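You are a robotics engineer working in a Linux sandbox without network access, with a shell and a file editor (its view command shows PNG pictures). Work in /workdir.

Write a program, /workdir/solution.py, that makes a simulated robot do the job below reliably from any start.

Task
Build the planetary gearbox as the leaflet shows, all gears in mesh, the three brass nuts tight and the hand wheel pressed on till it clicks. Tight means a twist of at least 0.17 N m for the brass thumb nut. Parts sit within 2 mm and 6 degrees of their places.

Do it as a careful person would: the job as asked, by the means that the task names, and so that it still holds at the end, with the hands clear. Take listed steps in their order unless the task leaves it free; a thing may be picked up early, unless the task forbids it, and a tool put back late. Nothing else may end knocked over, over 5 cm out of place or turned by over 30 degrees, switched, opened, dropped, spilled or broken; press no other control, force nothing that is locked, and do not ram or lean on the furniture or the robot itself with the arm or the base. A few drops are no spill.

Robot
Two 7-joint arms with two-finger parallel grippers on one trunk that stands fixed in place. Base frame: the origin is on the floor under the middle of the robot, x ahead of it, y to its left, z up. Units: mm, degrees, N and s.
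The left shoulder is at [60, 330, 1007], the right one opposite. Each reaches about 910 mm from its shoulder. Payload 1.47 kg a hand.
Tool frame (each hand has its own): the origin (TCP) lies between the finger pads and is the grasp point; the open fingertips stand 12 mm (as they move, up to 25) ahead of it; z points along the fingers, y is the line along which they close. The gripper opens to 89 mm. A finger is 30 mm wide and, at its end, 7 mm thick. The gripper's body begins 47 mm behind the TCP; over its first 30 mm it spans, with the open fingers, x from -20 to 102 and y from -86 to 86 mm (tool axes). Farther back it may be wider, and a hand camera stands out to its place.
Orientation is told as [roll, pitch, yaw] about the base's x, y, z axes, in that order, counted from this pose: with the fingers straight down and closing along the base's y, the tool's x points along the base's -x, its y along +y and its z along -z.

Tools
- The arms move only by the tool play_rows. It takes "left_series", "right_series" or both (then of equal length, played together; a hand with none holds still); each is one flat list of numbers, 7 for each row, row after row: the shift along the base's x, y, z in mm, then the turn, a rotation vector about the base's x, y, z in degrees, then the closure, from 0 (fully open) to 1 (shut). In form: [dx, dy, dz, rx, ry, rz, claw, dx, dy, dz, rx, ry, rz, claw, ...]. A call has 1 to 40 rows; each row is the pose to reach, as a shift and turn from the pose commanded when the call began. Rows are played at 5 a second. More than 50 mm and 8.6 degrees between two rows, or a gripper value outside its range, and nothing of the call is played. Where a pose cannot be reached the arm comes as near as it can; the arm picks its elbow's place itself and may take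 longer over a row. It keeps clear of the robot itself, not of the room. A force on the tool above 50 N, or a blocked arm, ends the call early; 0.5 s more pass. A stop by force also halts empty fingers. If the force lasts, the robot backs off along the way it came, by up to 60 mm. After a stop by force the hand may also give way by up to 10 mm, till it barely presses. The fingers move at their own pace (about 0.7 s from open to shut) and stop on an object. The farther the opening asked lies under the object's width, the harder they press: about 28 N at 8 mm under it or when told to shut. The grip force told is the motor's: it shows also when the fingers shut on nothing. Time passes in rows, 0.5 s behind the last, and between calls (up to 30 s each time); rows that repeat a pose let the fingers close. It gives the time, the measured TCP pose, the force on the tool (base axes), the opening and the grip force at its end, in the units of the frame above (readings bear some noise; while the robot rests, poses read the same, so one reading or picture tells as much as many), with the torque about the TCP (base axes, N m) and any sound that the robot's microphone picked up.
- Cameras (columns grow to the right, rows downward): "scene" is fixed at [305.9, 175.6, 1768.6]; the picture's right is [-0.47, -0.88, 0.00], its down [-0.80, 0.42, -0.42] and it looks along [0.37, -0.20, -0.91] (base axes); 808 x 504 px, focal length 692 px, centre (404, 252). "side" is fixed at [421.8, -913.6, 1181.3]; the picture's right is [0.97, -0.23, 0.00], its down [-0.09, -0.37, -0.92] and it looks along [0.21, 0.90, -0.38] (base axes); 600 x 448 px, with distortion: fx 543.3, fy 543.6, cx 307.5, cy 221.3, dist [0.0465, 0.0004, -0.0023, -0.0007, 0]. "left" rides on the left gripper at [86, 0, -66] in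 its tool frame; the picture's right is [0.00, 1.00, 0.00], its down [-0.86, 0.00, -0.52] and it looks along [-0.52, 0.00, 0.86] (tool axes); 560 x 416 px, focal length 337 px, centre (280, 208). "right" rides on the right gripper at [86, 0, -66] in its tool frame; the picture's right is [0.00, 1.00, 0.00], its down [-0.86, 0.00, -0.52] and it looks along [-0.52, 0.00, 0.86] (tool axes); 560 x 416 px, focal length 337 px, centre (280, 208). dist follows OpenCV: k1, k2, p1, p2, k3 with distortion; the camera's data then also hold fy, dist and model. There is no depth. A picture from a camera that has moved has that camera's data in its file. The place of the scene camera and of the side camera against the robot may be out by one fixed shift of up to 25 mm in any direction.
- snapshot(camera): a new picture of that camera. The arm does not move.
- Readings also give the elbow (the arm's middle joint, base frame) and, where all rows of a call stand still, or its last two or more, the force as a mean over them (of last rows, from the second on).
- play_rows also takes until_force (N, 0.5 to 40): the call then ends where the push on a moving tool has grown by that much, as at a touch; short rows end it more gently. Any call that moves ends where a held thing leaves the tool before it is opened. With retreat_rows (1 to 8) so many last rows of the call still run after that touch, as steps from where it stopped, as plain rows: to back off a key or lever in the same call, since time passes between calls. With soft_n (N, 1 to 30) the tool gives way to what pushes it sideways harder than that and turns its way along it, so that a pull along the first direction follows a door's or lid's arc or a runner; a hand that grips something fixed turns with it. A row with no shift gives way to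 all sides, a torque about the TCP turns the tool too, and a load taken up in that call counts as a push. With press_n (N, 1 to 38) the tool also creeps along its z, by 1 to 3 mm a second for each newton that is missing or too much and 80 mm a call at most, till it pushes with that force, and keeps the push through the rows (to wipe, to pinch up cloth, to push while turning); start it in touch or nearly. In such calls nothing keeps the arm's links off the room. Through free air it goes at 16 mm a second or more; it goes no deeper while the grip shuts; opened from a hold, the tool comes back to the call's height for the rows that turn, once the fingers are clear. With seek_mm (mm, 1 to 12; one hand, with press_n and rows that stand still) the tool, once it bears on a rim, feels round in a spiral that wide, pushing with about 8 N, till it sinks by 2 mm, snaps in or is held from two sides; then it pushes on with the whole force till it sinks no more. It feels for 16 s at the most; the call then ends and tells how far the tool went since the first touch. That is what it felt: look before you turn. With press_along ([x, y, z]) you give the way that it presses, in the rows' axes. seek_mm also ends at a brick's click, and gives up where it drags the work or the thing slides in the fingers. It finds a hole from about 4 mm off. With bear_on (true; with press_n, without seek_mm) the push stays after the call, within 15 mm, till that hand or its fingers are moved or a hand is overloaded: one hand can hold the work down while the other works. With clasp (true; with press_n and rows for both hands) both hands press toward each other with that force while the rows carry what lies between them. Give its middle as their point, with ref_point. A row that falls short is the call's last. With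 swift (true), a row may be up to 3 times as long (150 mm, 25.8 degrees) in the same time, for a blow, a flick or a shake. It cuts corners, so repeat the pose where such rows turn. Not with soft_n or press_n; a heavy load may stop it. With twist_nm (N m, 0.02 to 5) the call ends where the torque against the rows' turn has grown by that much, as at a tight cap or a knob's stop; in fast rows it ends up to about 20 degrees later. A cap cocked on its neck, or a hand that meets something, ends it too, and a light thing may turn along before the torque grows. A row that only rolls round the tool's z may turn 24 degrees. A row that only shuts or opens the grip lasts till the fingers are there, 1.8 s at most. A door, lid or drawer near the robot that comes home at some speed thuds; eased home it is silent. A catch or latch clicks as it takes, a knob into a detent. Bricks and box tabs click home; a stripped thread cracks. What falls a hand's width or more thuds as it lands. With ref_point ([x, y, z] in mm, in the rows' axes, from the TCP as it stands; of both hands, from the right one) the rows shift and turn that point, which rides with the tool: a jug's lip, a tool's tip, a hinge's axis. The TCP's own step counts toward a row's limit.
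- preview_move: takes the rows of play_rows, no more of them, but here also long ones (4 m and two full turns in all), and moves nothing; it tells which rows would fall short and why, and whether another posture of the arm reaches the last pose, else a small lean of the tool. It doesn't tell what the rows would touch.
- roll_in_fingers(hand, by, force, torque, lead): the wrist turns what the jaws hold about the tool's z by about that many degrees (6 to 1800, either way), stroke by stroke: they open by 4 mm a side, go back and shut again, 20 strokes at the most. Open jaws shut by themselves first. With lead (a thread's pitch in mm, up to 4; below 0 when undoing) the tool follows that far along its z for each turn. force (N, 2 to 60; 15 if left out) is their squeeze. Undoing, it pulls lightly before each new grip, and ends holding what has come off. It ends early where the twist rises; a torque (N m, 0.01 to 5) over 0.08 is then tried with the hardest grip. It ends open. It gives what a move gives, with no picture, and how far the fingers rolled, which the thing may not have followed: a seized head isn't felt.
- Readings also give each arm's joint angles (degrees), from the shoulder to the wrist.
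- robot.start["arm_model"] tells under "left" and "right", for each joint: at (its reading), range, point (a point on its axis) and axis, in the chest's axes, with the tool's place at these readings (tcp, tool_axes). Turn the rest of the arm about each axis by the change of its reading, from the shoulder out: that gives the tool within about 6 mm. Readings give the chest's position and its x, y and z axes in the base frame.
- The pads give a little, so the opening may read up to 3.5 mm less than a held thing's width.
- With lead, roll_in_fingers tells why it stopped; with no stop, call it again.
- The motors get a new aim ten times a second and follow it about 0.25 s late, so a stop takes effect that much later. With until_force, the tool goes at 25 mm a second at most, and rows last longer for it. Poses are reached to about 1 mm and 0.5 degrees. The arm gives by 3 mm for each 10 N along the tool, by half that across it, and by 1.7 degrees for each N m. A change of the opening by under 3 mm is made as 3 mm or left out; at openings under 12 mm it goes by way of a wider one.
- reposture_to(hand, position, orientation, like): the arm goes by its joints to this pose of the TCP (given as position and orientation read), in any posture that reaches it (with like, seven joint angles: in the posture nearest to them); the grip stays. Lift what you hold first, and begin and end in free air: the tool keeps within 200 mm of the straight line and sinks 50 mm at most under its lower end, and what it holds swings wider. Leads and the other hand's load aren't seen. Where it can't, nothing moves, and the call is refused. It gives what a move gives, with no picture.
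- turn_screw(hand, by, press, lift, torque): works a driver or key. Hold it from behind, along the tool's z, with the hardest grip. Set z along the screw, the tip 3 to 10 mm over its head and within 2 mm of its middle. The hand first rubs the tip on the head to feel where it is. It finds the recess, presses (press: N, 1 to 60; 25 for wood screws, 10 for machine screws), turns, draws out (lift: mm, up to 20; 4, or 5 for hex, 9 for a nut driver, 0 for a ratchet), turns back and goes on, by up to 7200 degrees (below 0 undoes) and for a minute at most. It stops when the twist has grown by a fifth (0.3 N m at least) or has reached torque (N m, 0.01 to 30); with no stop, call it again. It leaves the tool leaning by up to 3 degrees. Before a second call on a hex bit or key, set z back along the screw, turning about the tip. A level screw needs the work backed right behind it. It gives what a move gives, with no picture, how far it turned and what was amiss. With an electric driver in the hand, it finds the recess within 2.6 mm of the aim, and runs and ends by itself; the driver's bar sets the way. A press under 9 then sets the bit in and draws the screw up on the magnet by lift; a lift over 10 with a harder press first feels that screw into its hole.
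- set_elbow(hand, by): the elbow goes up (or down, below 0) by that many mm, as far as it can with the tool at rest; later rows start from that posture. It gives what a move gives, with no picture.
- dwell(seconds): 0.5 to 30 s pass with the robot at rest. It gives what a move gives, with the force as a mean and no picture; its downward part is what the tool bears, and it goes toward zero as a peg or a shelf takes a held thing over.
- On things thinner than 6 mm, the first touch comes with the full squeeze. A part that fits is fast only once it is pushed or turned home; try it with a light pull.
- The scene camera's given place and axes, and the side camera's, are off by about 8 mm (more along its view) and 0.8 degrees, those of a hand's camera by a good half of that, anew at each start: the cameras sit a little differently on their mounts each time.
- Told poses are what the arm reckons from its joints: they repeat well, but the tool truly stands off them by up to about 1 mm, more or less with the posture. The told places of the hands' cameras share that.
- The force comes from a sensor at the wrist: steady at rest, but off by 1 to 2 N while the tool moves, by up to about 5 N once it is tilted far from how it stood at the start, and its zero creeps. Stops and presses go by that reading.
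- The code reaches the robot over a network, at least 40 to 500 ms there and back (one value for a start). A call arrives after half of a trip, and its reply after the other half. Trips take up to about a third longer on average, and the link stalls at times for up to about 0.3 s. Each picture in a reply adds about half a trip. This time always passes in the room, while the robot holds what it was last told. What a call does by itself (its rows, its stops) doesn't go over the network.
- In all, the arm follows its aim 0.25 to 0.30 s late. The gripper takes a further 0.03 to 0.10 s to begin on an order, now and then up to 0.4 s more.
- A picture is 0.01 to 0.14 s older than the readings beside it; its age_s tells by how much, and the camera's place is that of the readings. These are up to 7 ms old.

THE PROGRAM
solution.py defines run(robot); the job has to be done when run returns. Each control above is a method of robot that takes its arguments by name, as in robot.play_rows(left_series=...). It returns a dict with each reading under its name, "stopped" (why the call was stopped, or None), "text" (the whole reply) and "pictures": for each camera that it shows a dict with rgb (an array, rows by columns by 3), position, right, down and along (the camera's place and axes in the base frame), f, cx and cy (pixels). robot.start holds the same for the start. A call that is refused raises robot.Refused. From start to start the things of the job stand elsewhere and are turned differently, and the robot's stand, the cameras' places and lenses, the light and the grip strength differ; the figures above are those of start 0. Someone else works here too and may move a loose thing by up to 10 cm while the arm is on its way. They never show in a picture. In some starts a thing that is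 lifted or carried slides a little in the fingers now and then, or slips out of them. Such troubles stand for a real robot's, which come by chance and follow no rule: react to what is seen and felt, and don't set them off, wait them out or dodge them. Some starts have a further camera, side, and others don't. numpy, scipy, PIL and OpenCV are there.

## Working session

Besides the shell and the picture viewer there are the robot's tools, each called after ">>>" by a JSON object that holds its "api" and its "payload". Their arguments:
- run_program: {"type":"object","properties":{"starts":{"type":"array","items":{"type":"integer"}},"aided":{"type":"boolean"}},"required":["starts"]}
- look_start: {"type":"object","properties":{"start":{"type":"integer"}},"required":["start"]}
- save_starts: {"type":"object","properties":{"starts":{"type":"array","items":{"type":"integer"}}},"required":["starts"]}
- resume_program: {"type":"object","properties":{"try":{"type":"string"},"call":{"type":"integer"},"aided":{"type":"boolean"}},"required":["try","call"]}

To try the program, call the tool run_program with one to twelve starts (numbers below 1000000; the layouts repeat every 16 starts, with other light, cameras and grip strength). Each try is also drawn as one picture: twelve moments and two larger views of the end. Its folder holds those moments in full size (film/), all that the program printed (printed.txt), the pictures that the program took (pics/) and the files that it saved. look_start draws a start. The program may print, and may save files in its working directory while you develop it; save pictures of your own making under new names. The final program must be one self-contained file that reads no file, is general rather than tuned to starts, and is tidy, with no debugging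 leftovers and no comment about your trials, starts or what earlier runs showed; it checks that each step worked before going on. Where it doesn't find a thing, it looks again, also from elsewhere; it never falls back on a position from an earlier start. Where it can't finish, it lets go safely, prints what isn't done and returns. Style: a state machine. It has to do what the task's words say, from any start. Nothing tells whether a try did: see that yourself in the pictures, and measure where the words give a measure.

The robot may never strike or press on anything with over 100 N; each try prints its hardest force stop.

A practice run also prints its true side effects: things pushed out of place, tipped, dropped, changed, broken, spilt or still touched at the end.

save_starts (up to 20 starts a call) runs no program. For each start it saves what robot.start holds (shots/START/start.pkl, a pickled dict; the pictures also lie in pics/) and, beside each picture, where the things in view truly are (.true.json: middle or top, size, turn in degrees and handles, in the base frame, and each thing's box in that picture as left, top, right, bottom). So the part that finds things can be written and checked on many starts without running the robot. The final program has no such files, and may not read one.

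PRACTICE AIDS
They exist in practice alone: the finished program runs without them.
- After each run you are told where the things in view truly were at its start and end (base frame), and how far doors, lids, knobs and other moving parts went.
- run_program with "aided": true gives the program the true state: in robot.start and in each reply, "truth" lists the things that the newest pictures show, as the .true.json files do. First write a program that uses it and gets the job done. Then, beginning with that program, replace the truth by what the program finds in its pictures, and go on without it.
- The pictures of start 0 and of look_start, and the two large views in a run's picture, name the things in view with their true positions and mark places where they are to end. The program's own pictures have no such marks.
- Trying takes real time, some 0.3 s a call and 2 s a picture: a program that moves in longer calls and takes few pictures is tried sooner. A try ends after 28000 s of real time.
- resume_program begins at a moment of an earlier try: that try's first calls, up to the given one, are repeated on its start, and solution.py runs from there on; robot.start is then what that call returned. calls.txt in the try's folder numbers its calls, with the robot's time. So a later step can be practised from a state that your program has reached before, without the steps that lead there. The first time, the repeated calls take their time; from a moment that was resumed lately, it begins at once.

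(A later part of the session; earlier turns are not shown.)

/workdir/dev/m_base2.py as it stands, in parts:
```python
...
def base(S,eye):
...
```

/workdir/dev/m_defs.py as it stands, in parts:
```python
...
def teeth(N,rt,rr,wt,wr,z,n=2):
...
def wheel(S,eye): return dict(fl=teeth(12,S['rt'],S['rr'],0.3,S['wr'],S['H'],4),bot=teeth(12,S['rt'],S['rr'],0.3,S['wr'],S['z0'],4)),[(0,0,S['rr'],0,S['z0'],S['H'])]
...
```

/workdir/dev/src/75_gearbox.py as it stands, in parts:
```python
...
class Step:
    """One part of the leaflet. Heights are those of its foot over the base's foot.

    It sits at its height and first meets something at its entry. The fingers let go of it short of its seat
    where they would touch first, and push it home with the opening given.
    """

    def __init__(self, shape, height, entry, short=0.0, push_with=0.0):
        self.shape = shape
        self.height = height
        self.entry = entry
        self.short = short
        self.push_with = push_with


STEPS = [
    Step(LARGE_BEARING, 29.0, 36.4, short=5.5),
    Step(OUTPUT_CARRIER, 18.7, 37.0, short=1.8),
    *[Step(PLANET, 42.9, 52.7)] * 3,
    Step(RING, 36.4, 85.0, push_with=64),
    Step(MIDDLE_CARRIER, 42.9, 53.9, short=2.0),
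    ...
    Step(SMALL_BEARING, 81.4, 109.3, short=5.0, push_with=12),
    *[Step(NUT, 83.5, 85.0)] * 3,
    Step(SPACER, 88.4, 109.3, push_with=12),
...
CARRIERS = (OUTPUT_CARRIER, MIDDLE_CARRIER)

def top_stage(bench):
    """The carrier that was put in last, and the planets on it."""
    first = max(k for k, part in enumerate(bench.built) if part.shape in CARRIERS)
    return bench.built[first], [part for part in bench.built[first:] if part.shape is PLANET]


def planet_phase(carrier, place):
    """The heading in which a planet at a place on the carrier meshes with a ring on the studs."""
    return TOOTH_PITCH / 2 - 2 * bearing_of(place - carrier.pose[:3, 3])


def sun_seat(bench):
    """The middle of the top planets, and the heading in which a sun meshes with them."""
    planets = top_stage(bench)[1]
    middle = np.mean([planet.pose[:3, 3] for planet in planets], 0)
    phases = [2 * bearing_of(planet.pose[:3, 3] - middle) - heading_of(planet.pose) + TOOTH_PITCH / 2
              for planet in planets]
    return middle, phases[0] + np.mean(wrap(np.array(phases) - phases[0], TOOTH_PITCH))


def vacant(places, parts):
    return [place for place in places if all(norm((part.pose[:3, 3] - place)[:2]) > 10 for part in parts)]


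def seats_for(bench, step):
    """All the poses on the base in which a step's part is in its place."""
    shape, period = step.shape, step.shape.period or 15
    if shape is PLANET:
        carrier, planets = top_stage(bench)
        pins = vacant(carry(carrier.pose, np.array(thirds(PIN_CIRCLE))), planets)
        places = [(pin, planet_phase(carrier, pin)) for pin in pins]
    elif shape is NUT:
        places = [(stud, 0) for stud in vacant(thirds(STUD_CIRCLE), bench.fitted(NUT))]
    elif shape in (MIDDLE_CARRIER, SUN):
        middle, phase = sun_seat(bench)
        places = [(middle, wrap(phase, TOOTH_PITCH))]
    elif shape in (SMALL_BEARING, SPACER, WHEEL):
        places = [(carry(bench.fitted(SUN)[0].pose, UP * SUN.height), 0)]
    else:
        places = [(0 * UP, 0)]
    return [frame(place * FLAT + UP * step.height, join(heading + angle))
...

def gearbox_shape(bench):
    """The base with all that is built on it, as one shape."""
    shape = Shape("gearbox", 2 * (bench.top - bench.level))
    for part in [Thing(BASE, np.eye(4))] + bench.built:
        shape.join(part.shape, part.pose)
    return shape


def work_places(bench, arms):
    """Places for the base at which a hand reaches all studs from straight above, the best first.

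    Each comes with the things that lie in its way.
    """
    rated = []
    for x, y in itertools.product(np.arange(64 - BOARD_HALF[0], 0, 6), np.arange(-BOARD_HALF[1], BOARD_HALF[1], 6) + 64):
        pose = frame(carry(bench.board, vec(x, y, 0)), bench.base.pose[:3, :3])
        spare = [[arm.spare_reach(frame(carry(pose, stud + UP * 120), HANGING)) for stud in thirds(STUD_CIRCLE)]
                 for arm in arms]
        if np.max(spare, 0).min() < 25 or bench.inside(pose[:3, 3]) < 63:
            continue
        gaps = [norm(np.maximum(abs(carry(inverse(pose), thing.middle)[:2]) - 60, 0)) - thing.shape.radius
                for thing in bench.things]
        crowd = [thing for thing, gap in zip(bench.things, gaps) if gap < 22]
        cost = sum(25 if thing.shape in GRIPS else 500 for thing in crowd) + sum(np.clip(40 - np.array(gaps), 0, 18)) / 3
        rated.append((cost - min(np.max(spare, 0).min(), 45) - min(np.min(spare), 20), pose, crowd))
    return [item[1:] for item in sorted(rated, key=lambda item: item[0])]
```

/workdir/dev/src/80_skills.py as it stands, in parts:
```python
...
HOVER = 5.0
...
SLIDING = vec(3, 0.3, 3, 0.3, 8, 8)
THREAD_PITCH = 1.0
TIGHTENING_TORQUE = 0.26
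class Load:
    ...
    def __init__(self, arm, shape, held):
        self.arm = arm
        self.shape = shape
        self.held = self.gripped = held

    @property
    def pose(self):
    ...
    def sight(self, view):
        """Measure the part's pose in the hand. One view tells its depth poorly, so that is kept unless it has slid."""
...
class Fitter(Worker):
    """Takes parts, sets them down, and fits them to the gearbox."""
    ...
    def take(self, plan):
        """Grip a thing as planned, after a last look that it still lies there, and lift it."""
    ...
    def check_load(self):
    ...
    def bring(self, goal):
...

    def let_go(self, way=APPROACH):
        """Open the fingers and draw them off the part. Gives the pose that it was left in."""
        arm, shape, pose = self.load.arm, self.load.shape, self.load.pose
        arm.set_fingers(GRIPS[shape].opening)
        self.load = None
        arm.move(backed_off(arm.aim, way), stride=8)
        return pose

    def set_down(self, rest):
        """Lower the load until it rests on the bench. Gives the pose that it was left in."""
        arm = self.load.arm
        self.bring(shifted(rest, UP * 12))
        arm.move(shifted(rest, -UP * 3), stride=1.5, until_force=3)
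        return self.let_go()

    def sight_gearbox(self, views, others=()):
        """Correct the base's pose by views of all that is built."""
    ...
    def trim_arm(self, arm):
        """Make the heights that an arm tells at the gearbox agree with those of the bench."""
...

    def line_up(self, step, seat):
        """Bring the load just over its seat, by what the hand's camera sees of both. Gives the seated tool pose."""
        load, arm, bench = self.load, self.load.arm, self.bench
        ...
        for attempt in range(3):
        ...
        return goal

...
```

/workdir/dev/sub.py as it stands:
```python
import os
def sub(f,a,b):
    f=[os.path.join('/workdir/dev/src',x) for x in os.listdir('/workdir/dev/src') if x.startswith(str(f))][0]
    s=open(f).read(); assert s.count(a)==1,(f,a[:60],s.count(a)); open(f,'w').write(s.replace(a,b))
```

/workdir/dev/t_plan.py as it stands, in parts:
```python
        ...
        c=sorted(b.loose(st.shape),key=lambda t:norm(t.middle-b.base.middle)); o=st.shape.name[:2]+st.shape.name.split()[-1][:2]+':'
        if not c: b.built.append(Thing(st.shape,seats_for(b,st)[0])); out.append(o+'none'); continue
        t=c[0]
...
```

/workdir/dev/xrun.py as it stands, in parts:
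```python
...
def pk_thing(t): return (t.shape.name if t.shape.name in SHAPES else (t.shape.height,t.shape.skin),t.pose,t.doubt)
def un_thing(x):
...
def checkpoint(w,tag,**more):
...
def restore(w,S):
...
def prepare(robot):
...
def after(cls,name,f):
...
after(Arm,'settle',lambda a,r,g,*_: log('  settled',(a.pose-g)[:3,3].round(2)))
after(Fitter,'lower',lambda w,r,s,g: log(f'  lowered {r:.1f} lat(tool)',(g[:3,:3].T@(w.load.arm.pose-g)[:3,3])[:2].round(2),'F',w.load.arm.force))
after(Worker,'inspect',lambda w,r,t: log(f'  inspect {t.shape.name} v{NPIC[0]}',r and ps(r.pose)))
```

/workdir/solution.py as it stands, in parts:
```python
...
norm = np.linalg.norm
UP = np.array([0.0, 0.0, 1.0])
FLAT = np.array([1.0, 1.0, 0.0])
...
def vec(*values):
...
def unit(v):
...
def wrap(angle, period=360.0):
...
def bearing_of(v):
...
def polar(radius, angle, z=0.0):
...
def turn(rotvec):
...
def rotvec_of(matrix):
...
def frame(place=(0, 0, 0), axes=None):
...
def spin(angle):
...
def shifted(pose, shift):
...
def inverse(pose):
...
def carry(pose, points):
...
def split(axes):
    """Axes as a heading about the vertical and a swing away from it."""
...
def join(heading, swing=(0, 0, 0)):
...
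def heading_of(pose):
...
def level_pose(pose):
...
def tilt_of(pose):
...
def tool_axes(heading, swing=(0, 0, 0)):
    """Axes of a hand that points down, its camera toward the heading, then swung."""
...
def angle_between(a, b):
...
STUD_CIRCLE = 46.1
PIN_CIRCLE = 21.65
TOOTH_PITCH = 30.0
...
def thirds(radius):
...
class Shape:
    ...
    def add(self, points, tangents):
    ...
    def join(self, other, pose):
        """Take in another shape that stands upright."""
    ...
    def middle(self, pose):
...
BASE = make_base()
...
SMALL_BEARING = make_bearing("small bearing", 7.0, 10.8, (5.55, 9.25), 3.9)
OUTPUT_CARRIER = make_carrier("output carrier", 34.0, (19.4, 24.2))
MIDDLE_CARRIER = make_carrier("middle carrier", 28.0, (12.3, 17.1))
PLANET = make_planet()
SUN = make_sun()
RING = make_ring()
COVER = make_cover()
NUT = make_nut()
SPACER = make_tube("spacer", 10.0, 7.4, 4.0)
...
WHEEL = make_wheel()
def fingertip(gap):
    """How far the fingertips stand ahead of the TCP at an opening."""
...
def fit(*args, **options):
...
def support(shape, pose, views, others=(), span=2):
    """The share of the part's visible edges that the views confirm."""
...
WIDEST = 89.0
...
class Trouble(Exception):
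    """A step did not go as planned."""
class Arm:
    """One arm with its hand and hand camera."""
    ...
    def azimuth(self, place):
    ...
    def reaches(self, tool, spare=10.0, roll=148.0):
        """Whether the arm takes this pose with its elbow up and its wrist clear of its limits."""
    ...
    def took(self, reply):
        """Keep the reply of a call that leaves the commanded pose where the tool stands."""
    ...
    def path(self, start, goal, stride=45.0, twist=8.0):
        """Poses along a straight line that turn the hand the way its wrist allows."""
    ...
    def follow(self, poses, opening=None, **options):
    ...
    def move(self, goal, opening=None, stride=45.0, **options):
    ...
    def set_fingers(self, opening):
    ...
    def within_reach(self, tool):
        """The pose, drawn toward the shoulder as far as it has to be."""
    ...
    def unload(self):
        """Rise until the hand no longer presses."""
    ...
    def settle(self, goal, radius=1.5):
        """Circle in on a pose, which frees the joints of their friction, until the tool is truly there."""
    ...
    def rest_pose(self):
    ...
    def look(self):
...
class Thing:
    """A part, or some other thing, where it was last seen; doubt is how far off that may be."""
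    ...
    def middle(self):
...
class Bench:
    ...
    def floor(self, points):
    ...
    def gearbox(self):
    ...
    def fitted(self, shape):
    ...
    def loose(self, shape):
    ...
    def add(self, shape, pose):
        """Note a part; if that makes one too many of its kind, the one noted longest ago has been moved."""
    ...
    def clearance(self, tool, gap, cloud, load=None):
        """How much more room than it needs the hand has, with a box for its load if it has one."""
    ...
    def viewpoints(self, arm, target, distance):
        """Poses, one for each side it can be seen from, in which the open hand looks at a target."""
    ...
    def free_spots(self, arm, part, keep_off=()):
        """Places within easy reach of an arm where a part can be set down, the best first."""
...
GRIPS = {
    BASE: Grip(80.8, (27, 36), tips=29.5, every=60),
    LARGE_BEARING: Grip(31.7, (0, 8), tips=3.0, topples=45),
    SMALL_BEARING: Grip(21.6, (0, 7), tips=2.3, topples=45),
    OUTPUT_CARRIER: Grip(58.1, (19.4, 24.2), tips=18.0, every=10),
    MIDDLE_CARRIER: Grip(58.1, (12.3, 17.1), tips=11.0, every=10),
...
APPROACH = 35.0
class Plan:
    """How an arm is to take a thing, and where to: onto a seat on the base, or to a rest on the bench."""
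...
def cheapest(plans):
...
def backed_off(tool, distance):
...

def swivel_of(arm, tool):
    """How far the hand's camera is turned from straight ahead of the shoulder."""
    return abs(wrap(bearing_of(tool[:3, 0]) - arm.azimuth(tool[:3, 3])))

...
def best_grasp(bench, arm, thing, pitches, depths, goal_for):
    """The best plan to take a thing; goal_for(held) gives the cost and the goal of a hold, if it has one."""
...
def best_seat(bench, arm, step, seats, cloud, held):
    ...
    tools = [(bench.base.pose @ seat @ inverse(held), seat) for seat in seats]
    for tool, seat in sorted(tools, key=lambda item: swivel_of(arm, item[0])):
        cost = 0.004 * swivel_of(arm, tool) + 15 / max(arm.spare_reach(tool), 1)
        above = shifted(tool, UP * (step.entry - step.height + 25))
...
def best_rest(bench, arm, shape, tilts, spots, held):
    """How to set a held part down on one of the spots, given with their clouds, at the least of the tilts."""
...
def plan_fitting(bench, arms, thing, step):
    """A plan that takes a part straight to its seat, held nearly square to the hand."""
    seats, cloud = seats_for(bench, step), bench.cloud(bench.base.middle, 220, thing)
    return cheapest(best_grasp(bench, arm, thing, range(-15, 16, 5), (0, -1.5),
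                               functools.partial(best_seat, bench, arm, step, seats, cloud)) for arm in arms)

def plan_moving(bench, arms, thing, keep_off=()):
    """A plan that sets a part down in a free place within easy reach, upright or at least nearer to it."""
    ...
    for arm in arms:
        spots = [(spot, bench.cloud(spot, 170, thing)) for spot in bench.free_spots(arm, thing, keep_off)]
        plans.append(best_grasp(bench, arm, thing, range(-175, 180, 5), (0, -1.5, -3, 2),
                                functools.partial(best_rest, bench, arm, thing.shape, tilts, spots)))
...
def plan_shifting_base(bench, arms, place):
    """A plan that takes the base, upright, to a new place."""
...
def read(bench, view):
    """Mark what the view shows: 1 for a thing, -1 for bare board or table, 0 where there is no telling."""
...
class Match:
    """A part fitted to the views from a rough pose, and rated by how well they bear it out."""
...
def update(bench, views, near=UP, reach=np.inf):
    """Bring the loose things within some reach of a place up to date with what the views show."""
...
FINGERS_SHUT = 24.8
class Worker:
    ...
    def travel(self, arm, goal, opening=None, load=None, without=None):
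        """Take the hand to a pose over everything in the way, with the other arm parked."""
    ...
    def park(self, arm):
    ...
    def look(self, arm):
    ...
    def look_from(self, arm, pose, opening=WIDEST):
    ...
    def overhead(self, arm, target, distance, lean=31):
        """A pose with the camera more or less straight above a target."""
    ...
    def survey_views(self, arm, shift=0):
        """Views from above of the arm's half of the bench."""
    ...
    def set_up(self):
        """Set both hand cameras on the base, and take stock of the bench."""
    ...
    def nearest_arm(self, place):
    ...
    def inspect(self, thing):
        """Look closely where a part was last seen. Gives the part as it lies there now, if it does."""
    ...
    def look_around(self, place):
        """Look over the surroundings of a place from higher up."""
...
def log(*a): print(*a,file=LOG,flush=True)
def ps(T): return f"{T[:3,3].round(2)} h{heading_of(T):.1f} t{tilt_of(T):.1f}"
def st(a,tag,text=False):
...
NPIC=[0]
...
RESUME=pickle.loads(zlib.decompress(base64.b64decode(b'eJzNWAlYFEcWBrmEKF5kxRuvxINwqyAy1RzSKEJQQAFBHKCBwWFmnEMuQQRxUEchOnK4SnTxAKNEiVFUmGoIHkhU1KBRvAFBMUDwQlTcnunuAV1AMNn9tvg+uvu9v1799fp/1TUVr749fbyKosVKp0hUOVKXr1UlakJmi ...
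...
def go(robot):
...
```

>>> {"api": "resume_program", "payload": {"try": "017_start0", "call": 295}}

```text
start 0: the program ran to its end; ended at 1290 s after 142 calls; force stops 0; side effects: gb ring is still touched; picture: runs/018_start0/film.png
truly, at the start (base frame, mm): gearbox base middle [715.0, -70.0, 796.0], turned -90.0 degrees; large bearing middle [638.0, -250.0, 758.0], turned -5.0 degrees; output carrier middle [812.0, -235.0, 771.0], turned -98.0 degrees; middle carrier middle [775.0, -430.0, 754.0], turned -84.0 degrees; planet gear middle [553.0, 82.0, 759.0], turned -173.0 degrees; planet gear middle [663.0, 179.0, 759.0], turned 100.0 degrees; planet gear middle [530.0, 135.0, 745.0], turned 161.0 degrees; planet gear middle [623.0, 272.0, 745.0], turned -153.0 degrees; planet gear middle [581.0, 228.0, 759.0], turned 10.0 degrees; planet gear middle [604.0, 80.0, 759.0], turned -5.0 degrees; ring gear middle [762.0, 293.0, 756.0], turned -24.0 degrees; ring gear middle [750.0, 130.0, 763.0], turned -1.0 degrees; input sun gear middle [602.0, -23.0, 778.0], turned 128.0 degrees; gearbox cover middle [785.0, -328.0, 761.0], turned -90.0 degrees; small bearing middle [748.0, -192.0, 757.0], turned -41.0 degrees; shaft spacer middle [658.0, -204.0, 759.0], turned -68.0 degrees
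truly, at the end (base frame, mm): gearbox base middle [617.0, -23.0, 796.0], turned -90.0 degrees; large bearing middle [617.0, -23.0, 787.0], turned -7.0 degrees; output carrier middle [617.0, -23.0, 790.0], turned 1.0 degrees; middle carrier middle [618.0, -22.0, 811.0], turned 5.0 degrees; planet gear middle [607.0, -41.0, 802.0], turned 164.0 degrees; planet gear middle [605.0, -4.0, 820.0], turned 83.0 degrees; planet gear middle [606.0, -4.0, 802.0], turned 106.0 degrees; planet gear middle [609.0, -41.0, 820.0], turned -12.0 degrees; planet gear middle [639.0, -20.0, 820.0], turned 14.0 degrees; planet gear middle [639.0, -22.0, 802.0], turned -22.0 degrees; ring gear middle [624.0, -23.0, 852.0], turned -90.0 degrees; ring gear middle [614.0, -17.0, 799.0], turned 30.0 degrees; input sun gear middle [599.0, -169.0, 778.0], turned 122.0 degrees; gearbox cover middle [785.0, -328.0, 761.0], turned -90.0 degrees; small bearing middle [748.0, -192.0, 757.0], turned -41.0 degrees; shaft spacer middle [658.0, -204.0, 759.0], turned -68.0 degrees
EXC
```

```bash
cd /workdir; grep -v -e '^  box' -e settled -e '^      ' runs/018_start0/log.txt | cut -c1-150
```

```text
trim [0.   0.   2.24]
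trim [0.   0.   1.01]
  inspect middle carrier v100 [ 775.9  -429.74  741.1 ] h35.8 t0.0
  grip middle carrier right g58.0 F[-1.  -0.1  0.2] [-8.71 -0.   32.26] p5.1 r0.0 h99.7
  held v102 [-8.83 -0.35 32.09] p5.8 r0.3 h99.8 0.85
CHECK 314 t925 taken middle carrier
  held v103 [-7.98  0.14 31.76] p5.6 r0.3 h99.8 0.80
  held v104 [-7.79 -0.3  31.78] p5.6 r0.3 h99.9 0.82
  lowered 2.6 lat(tool) [ 1.25 -0.15] F [-1.5  0.1  1.2]
  SEATED [ 0.6   1.9  43.72] h122.5 t0.1 0.88 wanted [ 0.18  0.73 42.9 ] h122.0 t0.0
  stage [ 0.77  2.   42.9 ] h122.4 t0.0 []
CHECK 326 t957 fitted middle carrier
  inspect planet v108 [663.48 179.34 755.1 ] h40.3 t0.0
  grip planet left g24.0 F[-0.1  0.6  0.1] [ 0.5   0.02 28.34] p-0.2 r-0.2 h45.3
  held v110 [ 0.68  0.07 28.56] p-1.0 r-0.2 h45.2 0.70
CHECK 338 t991 taken planet
  held v111 [ 0.16 -0.35 28.33] p-1.0 r-0.2 h44.9 0.68
  held v112 [ 0.03 -0.17 28.34] p-1.1 r-0.2 h45.1 0.72
  lowered 0.7 lat(tool) [ 0.07 -0.  ] F [-1.   0.8  3.4]
  SEATED [-10.82  19.85  60.57] h10.5 t0.4 0.75 wanted [-10.84  20.27  60.  ] h10.1 t0.0
  stage [ 0.93  1.37 42.9 ] h122.2 t0.0 ['[-10.8  19.9] e0.3']
CHECK 350 t1022 fitted planet
  inspect planet v116 [581.3  228.15 755.1 ] h40.1 t0.0
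  grip planet left g24.0 F[-0.3  0.3  0.2] [ 0.71  0.02 28.74] p-0.2 r-0.2 h45.1
  held v118 [ 0.36 -0.27 28.8 ] p-0.7 r-0.2 h45.2 0.72
CHECK 360 t1048 taken planet
  held v119 [ 0.59  0.45 28.68] p-0.3 r-0.2 h45.2 0.70
  held v120 [-0.03 -0.03 28.69] p-0.2 r-0.2 h45.1 0.70
  held v121 [ 0.21 -0.17 28.7 ] p-0.3 r-0.2 h45.2 0.72
  lowered -0.3 lat(tool) [-0.67 -0.07] F [-0.2  0.2  1. ]
  SEATED [23.3   2.32 61.33] h40.3 t0.5 0.76 wanted [22.57  2.22 60.  ] h40.5 t0.0
  stage [ 1.36  1.26 42.9 ] h122.2 t0.0 ['[-10.3  19.9] e-0.6', '[23.4  2.7] e3.1']
CHECK 374 t1084 fitted planet
  inspect planet v125 [623.54 272.36 741.1 ] h87.3 t0.0
  grip planet left g24.0 F[-0.5  0.3  0.3] [ 3.13  0.02 28.64] p-0.1 r-0.2 h164.9
  held v127 [ 3.36 -0.06 28.63] p-0.6 r-0.2 h164.8 0.73
CHECK 384 t1110 taken planet
  held v128 [ 3.08  0.47 28.56] p0.0 r-0.2 h164.5 0.72
  held v129 [ 3.17  0.3  28.68] p-0.1 r-0.2 h164.8 0.74
  lowered 0.5 lat(tool) [0.34 0.74] F [-0.8  0.6  2. ]
  SEATED [ -7.77 -17.6   61.17] h-139.3 t0.5 0.73 wanted [ -8.72 -17.9   60.  ] h-139.5 t0.0
  stage [ 1.36  1.26 42.9 ] h122.2 t0.0 ['[-10.5  19.8] e2.2', '[23.3  3.3] e7.2', '[ -7.8 -17.2] e3.2']
CHECK 396 t1146 fitted planet
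  inspect ring v133 [759.61 285.97 749.64] h65.3 t9.3
  grip ring left g81.6 F[-0.2  0.7  0.6] [ 5.59  0.02 19.92] p-0.0 r-0.2 h59.9
  held v135 [ 6.14  0.29 19.55] p0.3 r-0.3 h60.2 0.55
CHECK 406 t1175 taken ring
  held v136 [ 5.63 -0.64 19.79] p0.2 r-0.3 h60.3 0.54
  held v137 [ 5.58 -0.33 19.96] p0.3 r-0.3 h60.2 0.54
  !stop t1194.2 p[614.1  -18.   844.84] F[-0.3  0.3  1. ] M[-0.05, -0.17, 0.01] g81.6/28.4 stopped in row 30 (left hand): the force on the tool change
  lowered 14.4 lat(tool) [-0.44 -0.  ] F [-0.3  0.3  1. ]
  !stop t1207.9 p[614.5  -19.1  858.74] F[-1.   1.1 -0.4] M[-0.03, -0.1, 0.03] g81.6/28.1 stopped in row 9 (left hand): the force on the tool changed 
  lowered 28.3 lat(tool) [0.77 0.13] F [-1.   1.1 -0.4]
  !stop t1224.2 p[614.1  -17.6  845.24] F[-0.3  0.2  1. ] M[-0.04, -0.15, 0.0] g81.6/28.1 stopped in row 30 (left hand): the force on the tool changed
  lowered 14.8 lat(tool) [-0.79 -0.21] F [-0.3  0.2  1. ]
  !stop t1241.3 p[614.   -18.8  847.44] F[-0.6  0.5  1. ] M[-0.04, -0.16, -0.01] g81.6/27.9 stopped in row 26 (left hand): the force on the tool chang
  lowered 17.0 lat(tool) [0.21 0.47] F [-0.6  0.5  1. ]
  !stop t1258.0 p[614.8  -18.   847.54] F[-0.8  0.4  0.4] M[-0.01, -0.14, 0.01] g81.6/28.1 stopped in row 25 (left hand): the force on the tool change
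  lowered 17.1 lat(tool) [-0.08 -0.62] F [-0.8  0.4  0.4]
  !stop t1271.6 p[615.9  -20.2  860.64] F[-0.6  0.3  0.5] M[-0.07, -0.12, 0.01] g81.6/28.7 stopped in row 9 (left hand): the force on the tool changed
  lowered 30.2 lat(tool) [ 2.44 -0.53] F [-0.6  0.3  0.5]
  !stop t1280.5 p[613.7  -17.6  859.14] F[-0.2 -0.7  1.2] M[-0.11, -0.18, -0.02] g81.6/27.7 stopped in row 11 (left hand): the force on the tool chang
  lowered 28.7 lat(tool) [-0.92  0.06] F [-0.2 -0.7  1.2]
Traceback (most recent call last):
  File "solution.py", line 2136, in run
    try: go(prepare(robot))
  File "solution.py", line 2158, in go
    w.take(p); checkpoint(w,'taken '+step.shape.name,seat=p.seat); w.insert(step,p.seat)
  File "solution.py", line 2047, in insert
    raise Trouble(f"the {step.shape.name} does not go in")
<run_path>.Trouble: the ring does not go in
```

```bash
cd /workdir/dev; python3 - <<'E'
from sub import sub
s=open('src/75_gearbox.py').read()
a=s.index('def top_stage'); b=s.index('def gearbox_shape')
s=s[:a]+'''def top_stage(bench):
    """The carrier that was put in last, and the planets on it."""
    first = max(k for k, part in enumerate(bench.built) if part.shape in CARRIERS)
    return bench.built[first], [part for part in bench.built[first:] if part.shape is PLANET]


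def floating(bench):
    """The built parts that have play and matter to the next step."""
    if bench.fitted(SUN) or not bench.fitted(OUTPUT_CARRIER):
        return bench.fitted(SUN)
    carrier, planets = top_stage(bench)
    return planets if len(planets) == 3 else [carrier] + planets


def seats_for(bench, step):
    """All the poses on the base in which a step's part is in its place.

    The carriers' pins are set in line with the studs; then all planets mesh with a gap toward the axis.
    """
    shape, places, taken = step.shape, [0 * UP], []
    if shape is PLANET:
        places, taken = thirds(PIN_CIRCLE), top_stage(bench)[1]
    elif shape is NUT:
        places, taken = thirds(STUD_CIRCLE), bench.fitted(NUT)
    return [seat for place in places if all(norm((part.pose[:3, 3] - place)[:2]) > 15 for part in taken)
            for seat in turned_seats(shape, place + UP * step.height)]


def turned_seats(shape, place):
    first = TOOTH_PITCH / 2 if shape is PLANET else 0
    return [frame(place, join(heading)) for heading in np.arange(first, 360, shape.period or 15)]


def mouth_of(bench, step, seat):
    """The seat, shifted and turned to meet the parts below it as they stand now."""
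    shape, place, twist = step.shape, seat[:3, 3], 0.0
    if shape is PLANET:
        pins = carry(top_stage(bench)[0].pose, np.array(thirds(PIN_CIRCLE)))
        place = min(pins, key=lambda pin: norm(pin - seat[:3, 3]))
    elif shape in (MIDDLE_CARRIER, SUN):
        planets = top_stage(bench)[1]
        place = np.mean([planet.pose[:3, 3] for planet in planets], 0)
        phases = [2 * bearing_of(planet.pose[:3, 3] - place) - heading_of(planet.pose) + TOOTH_PITCH / 2
                  for planet in planets]
        twist = wrap(phases[0] + np.mean(wrap(np.array(phases) - phases[0], TOOTH_PITCH)), TOOTH_PITCH)
    elif shape in (SMALL_BEARING, SPACER, WHEEL):
        place = bench.fitted(SUN)[0].pose[:3, 3]
    return shifted(seat, (place - seat[:3, 3]) * FLAT) @ spin(twist)


def clash_with_ring(planet):
    """How far a planet's teeth stand from the middle of the gaps of a ring on the studs."""
    place = planet.pose[:3, 3] * FLAT
    phase = wrap(heading_of(planet.pose) + 2 * bearing_of(place) - TOOTH_PITCH / 2, TOOTH_PITCH)
    return abs(np.radians(phase)) * PIN_CIRCLE / 2 + 0.55 * max(norm(place) - PIN_CIRCLE, -1)


def off_station(planet):
    """How far a planet is shifted round the axis, and its teeth turned, from its seat."""
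    aside = wrap(bearing_of(planet.pose[:3, 3]), 120)
    phase = wrap(heading_of(planet.pose) - TOOTH_PITCH / 2, TOOTH_PITCH)
    return np.radians(abs(aside) + abs(phase) / 2) * PIN_CIRCLE


'''+s[b:]
open('src/75_gearbox.py','w').write(s)
s=open('src/80_skills.py').read()
a=s.index('    def line_up(self')
s=s[:a]+'''    def line_up(self, mouth, over):
        """Bring the load just over a pose on the base, by what the hand's camera sees of both."""
        load, arm, bench = self.load, self.load.arm, self.bench
        for attempt in range(3):
            view = arm.look()
            load.sight(view)
            self.sight_gearbox([view], [(load.shape, load.pose)])
            miss = inverse(bench.base.pose @ mouth) @ load.pose
            if attempt and norm(miss[:2, 3]) < 0.2 + 0.25 * attempt and norm(rotvec_of(miss[:3, :3])) < 1.5:
                break
            arm.settle(self.tool_for(shifted(mouth, UP * over)))

    def tool_for(self, pose):
        """The tool's pose that has the load in a pose on the base."""
        return self.bench.base.pose @ pose @ inverse(self.load.held)

    def lower(self, step, mouth, seat):
        """Lower the load gently into the mouth and on toward its seat. Gives by how much it stays above that."""
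        arm = self.load.arm
        depth = step.entry - step.height
        lag = (arm.aim - arm.pose)[:3, 3] * FLAT
        entered = shifted(self.tool_for(mouth), lag + UP * max(depth - 4, step.short - 0.5))
        home = shifted(self.tool_for(seat), lag + UP * (step.short - 1))
        arm.follow(arm.path(arm.aim, entered, 0.8) + arm.path(entered, home, 1.0, 1.5),
                   until_force=8 if step.shape.radius > STUD_CIRCLE else 4)
        self.check_load()
        return self.load.pose[2, 3] - (self.bench.base.pose @ seat)[2, 3]

    def insert(self, step, seat):
        """Put the load on its seat and let go. Where it lands on a rim or a tooth, try again a little aside."""
        arm, depth = self.load.arm, step.entry - step.height
        mouth = mouth_of(self.bench, step, seat)
        self.bring(self.tool_for(shifted(mouth, UP * (depth + HOVER + 3))))
        self.line_up(mouth, depth + HOVER)
        sideways = inverse(self.bench.base.pose)[:3, :3] @ arm.pose[:3, :2]
        twists = (0, 7, -7, 14, 0, 7, -7, 0) if step.shape in (MIDDLE_CARRIER, SUN) else (0,) * 8
        for attempt, (aside, twist) in enumerate(zip(PROBES, twists)):
            probe = shifted(mouth, sideways @ aside * FLAT) @ spin(twist)
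            if attempt:
                arm.settle(self.tool_for(shifted(probe, UP * min(above + 4, depth + 3))))
            above = self.lower(step, probe, seat)
            if above < max(step.short + 1.5, min(depth - 3.5, 6)):
                self.let_go()
                return
            if step.shape is RING and above < 20:
                break
            arm.shift(UP * 4, stride=2)
        arm.shift(UP * (depth + HOVER - above), stride=2)
        raise Trouble(f"the {step.shape.name} does not go in")

    def view_from_above(self, arm, others=()):
        """A close view straight down the gearbox's axis, which shows best where the parts with play stand."""
        bench = self.bench
        target = bench.base.pose[:3, 3] * FLAT + UP * bench.top
        cloud = bench.cloud(target, 200)
        poses = [self.overhead(arm, target, distance) for distance in range(165, 260, 15)]
        view = self.look_from(arm, next((pose for pose in poses if bench.clearance(pose, WIDEST, cloud) > 12), poses[-1]))
        self.sight_gearbox([view], others)
        return view

    def sight_floating(self, view):
        """Measure anew how the parts with play stand."""
        bench = self.bench
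        for part in floating(bench):
            others = [(thing.shape, thing.pose) for thing, other in zip(bench.gearbox(), [None] + bench.built)
                      if other is not part]
            start = bench.base.pose @ part.pose
            poses = [fit(part.shape, start @ spin(angle), [view], vec(1.5, 1.5, 0.001, 0.001, 0.001, 10),
                         (6, 4, 3, 2, 2), others) for angle in (0, -10, 10)]
            pose = max(poses, key=lambda pose: support(part.shape, pose, [view], others))
            part.pose = level_pose(inverse(bench.base.pose) @ pose)

    def sight_seated(self, arm, step, seat):
        """Look from the side and from above at a part just put in. Gives its best match, and the last view."""
        bench, shape = self.bench, step.shape
        part = Thing(shape, bench.base.pose @ seat)
        bench.things.append(part)
        try:
            top = carry(part.pose, UP * shape.height)
            views = [self.look_from(arm, min(bench.viewpoints(arm, top, 175), key=lambda pose: (
                angle_between(pose[:3, 2], -UP) + 0.2 * angle_between(pose[:3, 0], arm.aim[:3, 0]))))]
            views.append(self.view_from_above(arm, [(shape, part.pose)]))
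        finally:
            bench.things.remove(part)
        others = [(thing.shape, thing.pose) for thing in bench.gearbox()]
        matches = [Match(shape, bench.base.pose @ shifted(seat, UP * rise), views, others,
                         vec(1, 1, 2, 3, 3, 10), (5, 4, 3, 2, 2))
                   for rise in np.arange(0, step.entry - step.height + 2, 2.5)]
        return max(matches, key=lambda match: match.support), views[-1]

    def hover_at(self, arm, tools, opening, over):
        """Bring the empty hand just over the easiest of some tool poses on the base. Gives that pose."""
        bench = self.bench
        cloud = bench.cloud(bench.base.middle, 200)
        rated = [(swivel_of(arm, bench.base.pose @ tool) / 50
                  - min(bench.clearance(shifted(bench.base.pose @ tool, UP * 4), opening, cloud), 3), tool)
                 for tool in tools if arm.reaches(shifted(bench.base.pose @ tool, UP * over))]
        if not rated:
            raise Trouble(f"the {arm.side} hand does not reach that far")
        tool = min(rated, key=lambda item: item[0])[1]
        self.travel(arm, shifted(bench.base.pose @ tool, UP * over), opening)
        self.sight_gearbox([arm.look()])
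        arm.settle(shifted(bench.base.pose @ tool, UP * over))
        return bench.base.pose @ tool

    def true_up(self, planet):
        """Pinch a planet where it should stand: the pads draw it round the axis and square its teeth."""
        grip, station = GRIPS[PLANET], bearing_of(planet.pose[:3, 3])
        station -= wrap(station, 120)
        seat = turned_seats(PLANET, polar(PIN_CIRCLE, station, planet.pose[2, 3]))[0]
        tools = [seat @ grip.tool(station - TOOTH_PITCH / 2 + angle, 0, 0, grip.depth - 1) for angle in (0, 180)]
        arm = self.nearest_arm(carry(self.bench.base.pose, seat[:3, 3]))
        tool = self.hover_at(arm, tools, grip.opening, 14)
        if arm.shift(UP * (tool - arm.pose)[2, 3], stride=2, until_force=4):
            arm.set_fingers(grip.width - 3)
            arm.set_fingers(grip.opening)
        arm.shift(UP * APPROACH, stride=8)
        self.sight_floating(self.view_from_above(arm))

    def push(self, step, seat, rise):
        """Push a part toward its seat with the fingertips. Gives by how much it stays above it."""
        top = GRIPS[step.shape].band[1] + fingertip(step.push_with)
        tools = [frame(carry(seat, UP * top), tool_axes(heading)) for heading in range(0, 360, 15)]
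        arm = self.nearest_arm(carry(self.bench.base.pose, seat[:3, 3]))
        tool = self.hover_at(arm, tools, step.push_with, rise + 8)
        arm.shift(-UP * (rise + 14), stride=1, until_force=10)
        above = arm.pose[2, 3] - tool[2, 3]
        arm.shift(UP * APPROACH, stride=8)
        return above

    def start_nut(self, step, seat):
        """Set the held nut on its stud and give it its first half turn."""
        arm = self.load.arm
        self.bring(self.tool_for(shifted(seat, UP * (HOVER + 5))))
        self.line_up(seat, HOVER + 2)
        arm.shift(-UP * (HOVER + 7), stride=0.6, until_force=3)
        self.check_load()
        axis = frame(self.load.pose[:3, 3])
        angle = wrap(bearing_of(arm.pose[:3, 0]) - arm.azimuth(axis[:3, 3])) + 110
        turns = [axis @ spin(-k) @ inverse(axis) @ arm.aim for k in np.arange(8, angle, 8)]
        arm.play(turns, press_n=4)
        arm.unload()
        self.let_go()

    def tighten(self, nut):
        """Run a nut down its stud and twist it tight. Tells whether it came tight."""
        grip = GRIPS[NUT]
        arm = self.nearest_arm(carry(self.bench.base.pose, nut.pose[:3, 3]))
        tools = [nut.pose @ grip.tool(angle, 0, 0, grip.depth) for angle in grip.angles]
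        tool = self.hover_at(arm, tools, grip.opening, 12)
        arm.shift(UP * (tool - arm.pose)[2, 3], stride=2, until_force=4)
        for _ in range(4):
            reply = arm.took(self.robot.roll_in_fingers(hand=arm.side, by=1800, torque=TIGHTENING_TORQUE,
                                                        lead=THREAD_PITCH))
            arm.opening = arm.gap
            if reply["stopped"]:
                break
        arm.shift(UP * APPROACH, stride=8)
        return bool(reply["stopped"])

    def press_wheel(self, wheel):
        """Press the wheel down its shaft with shut fingers. Tells whether it clicked."""
        arm = self.nearest_arm(self.bench.base.middle)
        tools = [frame(carry(wheel.pose, UP * (WHEEL.height + FINGERS_SHUT)), tool_axes(heading))
                 for heading in range(0, 360, 15)]
        self.hover_at(arm, tools, 0, 12)
        arm.shift(-UP * 22, stride=1, until_force=4)
        way = unit(-UP - 0.15 * unit((arm.pose[:3, 3] - arm.shoulder) * FLAT))
        clicked = False
        for force in (15, 27, 38):
            arm.play([arm.aim] * 8, press_n=force, press_along=way.tolist())
            clicked = "click" in arm.reply["text"]
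            if clicked:
                break
        arm.shift(UP * 60, stride=8)
        return clicked
'''
s=s.replace('''THREAD_PITCH''','''PROBES = np.array([(0, 0), (0.9, 0), (-0.9, 0), (0, 0.8), (0, -0.8), (1.8, 0), (-1.8, 0), (0, 0)])
THREAD_PITCH''',1)
open('src/80_skills.py','w').write(s)
sub(55,'''        cost = 0.004 * swivel_of(arm, tool) + 15''','''        cost = 0.004 * swivel_of(arm, tool, step.swivel) + 15''')
sub(55,'''key=lambda item: swivel_of(arm, item[0])):''','''key=lambda item: swivel_of(arm, item[0], step.swivel)):''')
sub(55,'''def swivel_of(arm, tool):
    """How far the hand's camera is turned from straight ahead of the shoulder."""
    return abs(wrap(bearing_of(tool[:3, 0]) - arm.azimuth(tool[:3, 3])))''','''def swivel_of(arm, tool, wanted=0.0):
    """How far the hand's camera is turned from a wanted way, counted from straight ahead of the shoulder."""
    return abs(wrap(bearing_of(tool[:3, 0]) - arm.azimuth(tool[:3, 3])) - wanted)''')
sub(55,'''    return cheapest(best_grasp(bench, arm, thing, range(-15, 16, 5), (0, -1.5),''','''    return cheapest(best_grasp(bench, arm, thing, (0,) if step.shape is NUT else range(-15, 16, 5), (0, -1.5),''')
sub(75,'''    where they would touch first, and push it home with the opening given.
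    """

    def __init__(self, shape, height, entry, short=0.0, push_with=0.0):''','''    where they would touch first, and push it home with the opening given. The hand comes with a swivel
    where it has to turn the part.
    """

    def __init__(self, shape, height, entry, short=0.0, push_with=0.0, swivel=0.0):''')
sub(75,'''        self.push_with = push_with
''','''        self.push_with = push_with
        self.swivel = swivel
''')
sub(75,'Step(NUT, 83.5, 85.0)','Step(NUT, 83.5, 85.0, swivel=115)')
E
cat > src/90_job.py <<'E'
# ---------------------------------------------------------------- the job, as a state machine

MESH_TOLERANCE = 0.8
MOST_TROUBLES = 8
MOST_STATES = 60


class Job(Fitter):
    """Each state is a method that does its work and returns the next state."""

    def __init__(self, robot):
        super().__init__(robot)
        self.base_placed = False
        self.part = self.plan = None
        self.keep_off = []
        self.undone = []
        self.troubles = self.states = self.searches = self.pushes = 0

    @property
    def step(self):
        return STEPS[len(self.bench.built)]

    def run(self):
        state = self.start
        while state:
            self.states += 1
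            try:
                state = state()
            except (Trouble, self.robot.Refused) as trouble:
                print(f"{state.__name__}: {trouble}")
                self.troubles += 1
                state = self.recover if state != self.finish else None
            if state and (self.troubles > MOST_TROUBLES or self.states > MOST_STATES):
                self.troubles = self.states = 0
                state = self.finish

    def progress(self):
        self.troubles = self.states = self.searches = self.pushes = 0

    def start(self):
        self.set_up()
        self.progress()
        return self.make_room

    def make_room(self):
        """The base stands too far off to be worked on from above; clear a nearer place for it."""
        places = work_places(self.bench, self.arms)
        if not places:
            raise Trouble("there is no place to work on the base")
        self.keep_off = [Thing(BASE, places[0][0])]
        if not places[0][1]:
            return self.shift_base
        self.part = self.find(places[0][1][0])
        return self.plan_move if self.part else self.make_room

    def shift_base(self):
        bench, place = self.bench, self.keep_off[0].pose
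        self.look_around(place[:3, 3])
        if things_in_way(bench, place):
            return self.make_room
        plan = plan_shifting_base(bench, self.arms, place)
        if plan is None:
            raise Trouble("there is no way to take the base")
        self.take(plan)
        self.set_down(plan.rest)
        for arm in sorted(self.arms, key=lambda arm: arm is not plan.arm):
            self.trim_arm(arm)
        self.base_placed, self.keep_off = True, []
        self.progress()
        return self.choose

    def find(self, thing):
        """The thing as it lies now; if it has gone, the bench around is looked over."""
        found = self.inspect(thing)
        if found is None:
            self.look_around(thing.middle)
        return found

    def choose(self):
        """Find a part for the next step, and a way to get it to its seat."""
        bench = self.bench
        if not self.base_placed:
            return self.make_room
        if len(bench.built) == len(STEPS):
            return self.finish
        parts = bench.loose(self.step.shape)
        if not parts:
            return self.search
        self.part = self.find(min(parts, key=lambda part: norm(part.middle - bench.base.middle) + 200 * part.doubt))
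        if self.part is None:
            return self.choose
        self.plan = plan_fitting(bench, self.arms, self.part, self.step)
        return self.fetch if self.plan else self.plan_move

    def search(self):
        """Look the whole bench over again, each time from other places."""
        self.searches += 1
        if self.searches > 3:
            return self.finish
        shift = (-55, 50, -100)[self.searches - 1]
        update(self.bench, [view for arm in self.arms for view in self.survey_views(arm, shift)])
        return self.choose

    def plan_move(self):
        """Plan to set the part down where it is easier to take, or else to get a neighbour out of its way."""
        bench = self.bench
        self.plan = plan_moving(bench, self.arms, self.part, self.keep_off)
        if self.plan:
            return self.move_part
        neighbours = sorted((thing for thing in bench.things if thing.shape in GRIPS and thing is not self.part),
                            key=lambda thing: norm(thing.middle - self.part.middle) - thing.shape.radius)
        for neighbour in neighbours[:3]:
            neighbour = neighbour in bench.things and self.find(neighbour)
            self.plan = neighbour and plan_moving(bench, self.arms, neighbour,
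                                                  self.keep_off + [Thing(self.part.shape, self.part.pose, 60)])
            if self.plan:
                return self.move_part
        raise Trouble(f"there is no way to take the {self.part.shape.name}")

    def move_part(self):
        self.take(self.plan)
        self.set_down(self.plan.rest)
        return self.choose

    def fetch(self):
        self.take(self.plan)
        return self.fit_part

    def fit_part(self):
        if self.step.shape is NUT:
            self.start_nut(self.step, self.plan.seat)
        else:
            self.insert(self.step, self.plan.seat)
        return self.check

    def check(self):
        """See that the part sits in its place; push it if it stands proud, take it again if it lies wrong."""
        bench, step, seat = self.bench, self.step, self.plan.seat
        match, view = self.sight_seated(self.plan.arm, step, seat)
        pose = inverse(bench.base.pose) @ match.pose
        rise = pose[2, 3] - step.height
        if match.support < 0.45 or tilt_of(pose) > 8 or norm((pose - seat)[:2, 3]) > 4:
            raise Trouble(f"the {step.shape.name} is not in its place")
        if rise > (1.2 if step.short else 2.2) and step.shape not in (NUT, WHEEL):
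            if self.push(step, seat, rise) > 1.5:
                raise Trouble(f"the {step.shape.name} stands proud")
        pose[2, 3] = step.height
        bench.built.append(Thing(step.shape, level_pose(pose)))
        self.sight_floating(view)
        self.progress()
        if step.shape is PLANET and len(top_stage(bench)[1]) == 3:
            return self.mesh_planets
        return {NUT: self.tighten_nut, WHEEL: self.press}.get(step.shape, self.choose)

    def mesh_planets(self):
        """Set the three planets so that the ring can drop over them."""
        planets = top_stage(self.bench)[1]
        for _ in range(6):
            if max(map(clash_with_ring, planets)) < MESH_TOLERANCE:
                break
            self.true_up(max(planets, key=off_station))
        return self.choose

    def tighten_nut(self):
        if not self.tighten(self.bench.built[-1]):
            self.undone.append("a nut is not tight")
        return self.choose

    def press(self):
        if not self.press_wheel(self.bench.built[-1]):
            self.undone.append("the hand wheel has not clicked")
        return self.choose

    def recover(self):
        """Free the hands, see how things lie, and take the step up again."""
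        if self.bench is None or not self.bench.things and not self.bench.built:
            return self.start
        places = [arm.pose[:3, 3] * FLAT + UP * self.bench.level for arm in self.arms
                  if norm(arm.aim[:3, 3] - arm.rest_pose()[:3, 3]) > 30]
        self.free_hands()
        for place in places:
            self.look_around(place)
        if self.base_placed and self.step.shape is RING:
            self.sight_floating(self.view_from_above(self.nearest_arm(self.bench.base.middle)))
            return self.mesh_planets
        return self.choose

    def finish(self):
        """Let go, take the hands clear, and say what is not done."""
        built = len(self.bench.built) if self.bench else 0
        missing = [f"the {step.shape.name} is not fitted" for step in STEPS[built:]]
        print("Not done: " + "; ".join(self.undone + missing) if self.undone + missing else "The gearbox is built.")
        if self.bench:
            self.free_hands()
            for arm in self.arms:
                self.park(arm)
        return None


def run(robot):
    Job(robot).run()
E
python3 - <<'E'
from sub import sub
sub(75,'''def work_places(bench, arms):''','''def gaps_to(bench, place):
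    """How far each loose thing would be from the base at a place."""
    return np.array([norm(np.maximum(abs(carry(inverse(place), thing.middle)[:2]) - 60, 0)) - thing.shape.radius
                     for thing in bench.things])


def things_in_way(bench, place, gap=15):
    return [thing for thing, room in zip(bench.things, gaps_to(bench, place)) if room < gap]


def work_places(bench, arms):''')
sub(75,'''        gaps = [norm(np.maximum(abs(carry(inverse(pose), thing.middle)[:2]) - 60, 0)) - thing.shape.radius
                for thing in bench.things]
        crowd = [thing for thing, gap in zip(bench.things, gaps) if gap < 22]
        cost = sum(25 if thing.shape in GRIPS else 500 for thing in crowd) + sum(np.clip(40 - np.array(gaps), 0, 18)) / 3
''','''        crowd = things_in_way(bench, pose, 22)
        cost = sum(25 if thing.shape in GRIPS else 500 for thing in crowd)
        cost += np.clip(40 - gaps_to(bench, pose), 0, 18).sum() / 3
''')
sub(80,'''        """Lower the load until it rests on the bench. Gives the pose that it was left in."""
        arm = self.load.arm
        self.bring(shifted(rest, UP * 12))
        arm.move(shifted(rest, -UP * 3), stride=1.5, until_force=3)
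        return self.let_go()
''','''        """Lower the load until it rests on the bench, let go, and note where it lies."""
        bench, arm, shape = self.bench, self.load.arm, self.load.shape
        self.bring(shifted(rest, UP * 12))
        arm.move(shifted(rest, -UP * 3), stride=1.5, until_force=3)
        pose = self.load.pose
        if tilt_of(pose) < GRIPS[shape].topples + 6:
            pose = frame(shape.middle(pose), join(heading_of(pose)))
            pose[2, 3] = bench.floor(pose[:3, 3])
        if shape is BASE:
            bench.base.pose = pose
        else:
            bench.add(shape, pose)
        self.let_go()

    def free_hands(self):
        """Set down what is held, and take the hands up."""
        load = self.load
        if load and load.is_there:
            load.arm.shift(UP * 10, stride=2)
            thing, rest = Thing(load.shape, load.pose), None
            if load.shape is not BASE:
                tilts = range(0, GRIPS[load.shape].topples + 1, 5)
                rest = best_rest(self.bench, load.arm, load.shape, tilts, spots_for(self.bench, load.arm, thing), load.held)
            self.set_down(rest[1]["rest"] if rest else load.origin)
        self.load = None
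        for arm in self.arms:
            arm.aim = arm.pose
            arm.move(arm.within_reach(shifted(arm.aim, UP * max(0, self.bench.level + 110 - arm.aim[2, 3]))), stride=10)
''')
sub(80,'''    def let_go(self, way=APPROACH):
        """Open the fingers and draw them off the part. Gives the pose that it was left in."""
        arm, shape, pose = self.load.arm, self.load.shape, self.load.pose
        arm.set_fingers(GRIPS[shape].opening)
        self.load = None
        arm.move(backed_off(arm.aim, way), stride=8)
        return pose
''','''    def let_go(self):
        """Open the fingers and draw them off the part."""
        arm, shape = self.load.arm, self.load.shape
        arm.set_fingers(GRIPS[shape].opening)
        self.load = None
        arm.move(backed_off(arm.aim, APPROACH), stride=8)
''')
sub(80,'''        self.held = self.gripped = held
''','''        self.held = self.gripped = held
        self.origin = arm.pose
''')
sub(55,'''def plan_moving(''','''def spots_for(bench, arm, thing, keep_off=()):
    return [(spot, bench.cloud(spot, 170, thing)) for spot in bench.free_spots(arm, thing, keep_off)]


def plan_moving(''')
sub(55,'''        spots = [(spot, bench.cloud(spot, 170, thing)) for spot in bench.free_spots(arm, thing, keep_off)]
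''','''        spots = spots_for(bench, arm, thing, keep_off)
''')
s=open('xrun.py').read()
a=s.index("after(Fitter,'lower'"); s=s[:a]+'''after(Fitter,'lower',lambda w,r,s,m,seat: log(f'  lowered {r:.1f} lat',(inverse(w.bench.base.pose)@w.load.pose-seat)[:2,3].round(1),'mouth',(m-seat)[:2,3].round(1),f'{wrap(heading_of(m)-heading_of(seat)):.1f} F',w.load.arm.force))
after(Worker,'inspect',lambda w,r,t: log(f'  inspect {t.shape.name} v{NPIC[0]}',r and ps(r.pose)))
after(Fitter,'sight_seated',lambda w,r,a,s,seat: log(f'  SEATED {s.shape.name} v{NPIC[0]}',(inverse(w.bench.base.pose)@r[0].pose-seat)[:3,3].round(1),f'h{wrap(heading_of(inverse(w.bench.base.pose)@r[0].pose)-heading_of(seat)):.1f} t{tilt_of(r[0].pose):.1f} s{r[0].support:.2f}'))
after(Fitter,'sight_floating',lambda w,r,v: log(f'  float v{v.n}',' '.join(f"{x.pose[:2,3].round(1)}"+(f"c{clash_with_ring(x):.1f}/{off_station(x):.1f}" if x.shape is PLANET else f'h{wrap(heading_of(x.pose),120):.1f}') for x in floating(w.bench))))
after(Fitter,'push',lambda w,r,*a: log(f'  pushed {r:.1f}'))
after(Fitter,'trim_arm',lambda w,r,a: log('  trim',a.side,a.trim))
after(Worker,'set_up',lambda w,r: log('  things',' '.join(f'{t.shape.name[:2]}{t.shape.name.split()[-1][:2]}{t.middle[0]:.0f},{t.middle[1]:.0f}'+(f't{tilt_of(t.pose):.0f}' if tilt_of(t.pose)>3 else '') for t in w.bench.things)))
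def _took(a,r,reply):
    if 'rolled' in reply['text'] or 'click' in reply['text'] or 'thud' in reply['text'] or 'crack' in reply['text']: st(a,'*',True)
after(Arm,'took',_took)
STATES='start make_room shift_base choose search plan_move move_part fetch fit_part check mesh_planets tighten_nut press recover finish'.split()
def traced(name):
    old=getattr(Job,name)
    def new(w):
        if w.bench and name!='start':
            p=w.plan; checkpoint(w,name+(' '+w.step.shape.name if len(w.bench.built)<len(STEPS) else ''),state=name,placed=w.base_placed,keep=[pk_thing(t) for t in w.keep_off],
              plan=p and (w.arms.index(p.arm),w.bench.things.index(p.thing) if p.thing in w.bench.things else None,p.tool,p.seat,p.rest),part=w.bench.things.index(w.part) if w.part in w.bench.things else None)
        try: return old(w)
        except Trouble as e: log('TROUBLE',name,e); raise
    new.__name__=name; setattr(Job,name,new)
def run(robot):
    for n in STATES: traced(n)
    try:
        w=Job(prepare(robot))
        if 'RESUME' in globals():
            S=RESUME; restore(w,S); T=w.bench.things; p=S['plan']; w.base_placed=S['placed']; w.keep_off=[un_thing(x) for x in S['keep']]
            w.plan=p and Plan(0,w.arms[p[0]],None if p[1] is None else T[p[1]],*p[2:]); w.part=None if S['part'] is None else T[S['part']]
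            w.start=getattr(w,S['state'])
        if 'experiment' in globals(): experiment(w)
        else: w.run()
    except Exception: log(traceback.format_exc()); print('EXC')
'''
open('xrun.py','w').write(s)
E
cat > exp7.py <<'E'
_sb=Job.shift_base
def _shift_base(w):
    if w.bench.board[1,3]>10: STEPS[:]=[s for s in STEPS if s.shape in (RING,COVER,NUT)]; Step_=0
    return _sb(w)
Job.shift_base=_shift_base
_mp=Job.mesh_planets
Job.mesh_planets=lambda w: _mp(w) if w.bench.fitted(PLANET) else w.choose
_sn=Fitter.start_nut
def _start(w,step,seat):
    a=w.load.arm; old=Arm.play
    def play(s,*x,**k):
        r=old(s,*x,**k)
        if 'press_n' in k or 'until_force' in k: st(s,f'nut z{(w.load.pose-w.bench.base.pose)[2,3]:.1f}')
        return r
    Arm.play=play
    try: _sn(w,step,seat)
    finally: Arm.play=old
Fitter.start_nut=_start
E
./mk.sh exp7.py; python3 -m pyflakes ../solution.py 2>/dev/null | head; sed -i 's/seats_for(b,st)\[0\]/seats_for(b,st)[0]/' t_plan.py; timeout 300 python3 t_plan.py 3
```

```text
3 65s [622. -68.] base r0 labe:r ouca:r8>0,r plpl:r plpl:l plpl:r riri:l20>0,l mica:r plpl:l plpl:l plpl:l riri:l insu:r coco:r smbe:r nunu:r nunu:r20>0,r nunu:r spsp:r hawh:rt11
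```

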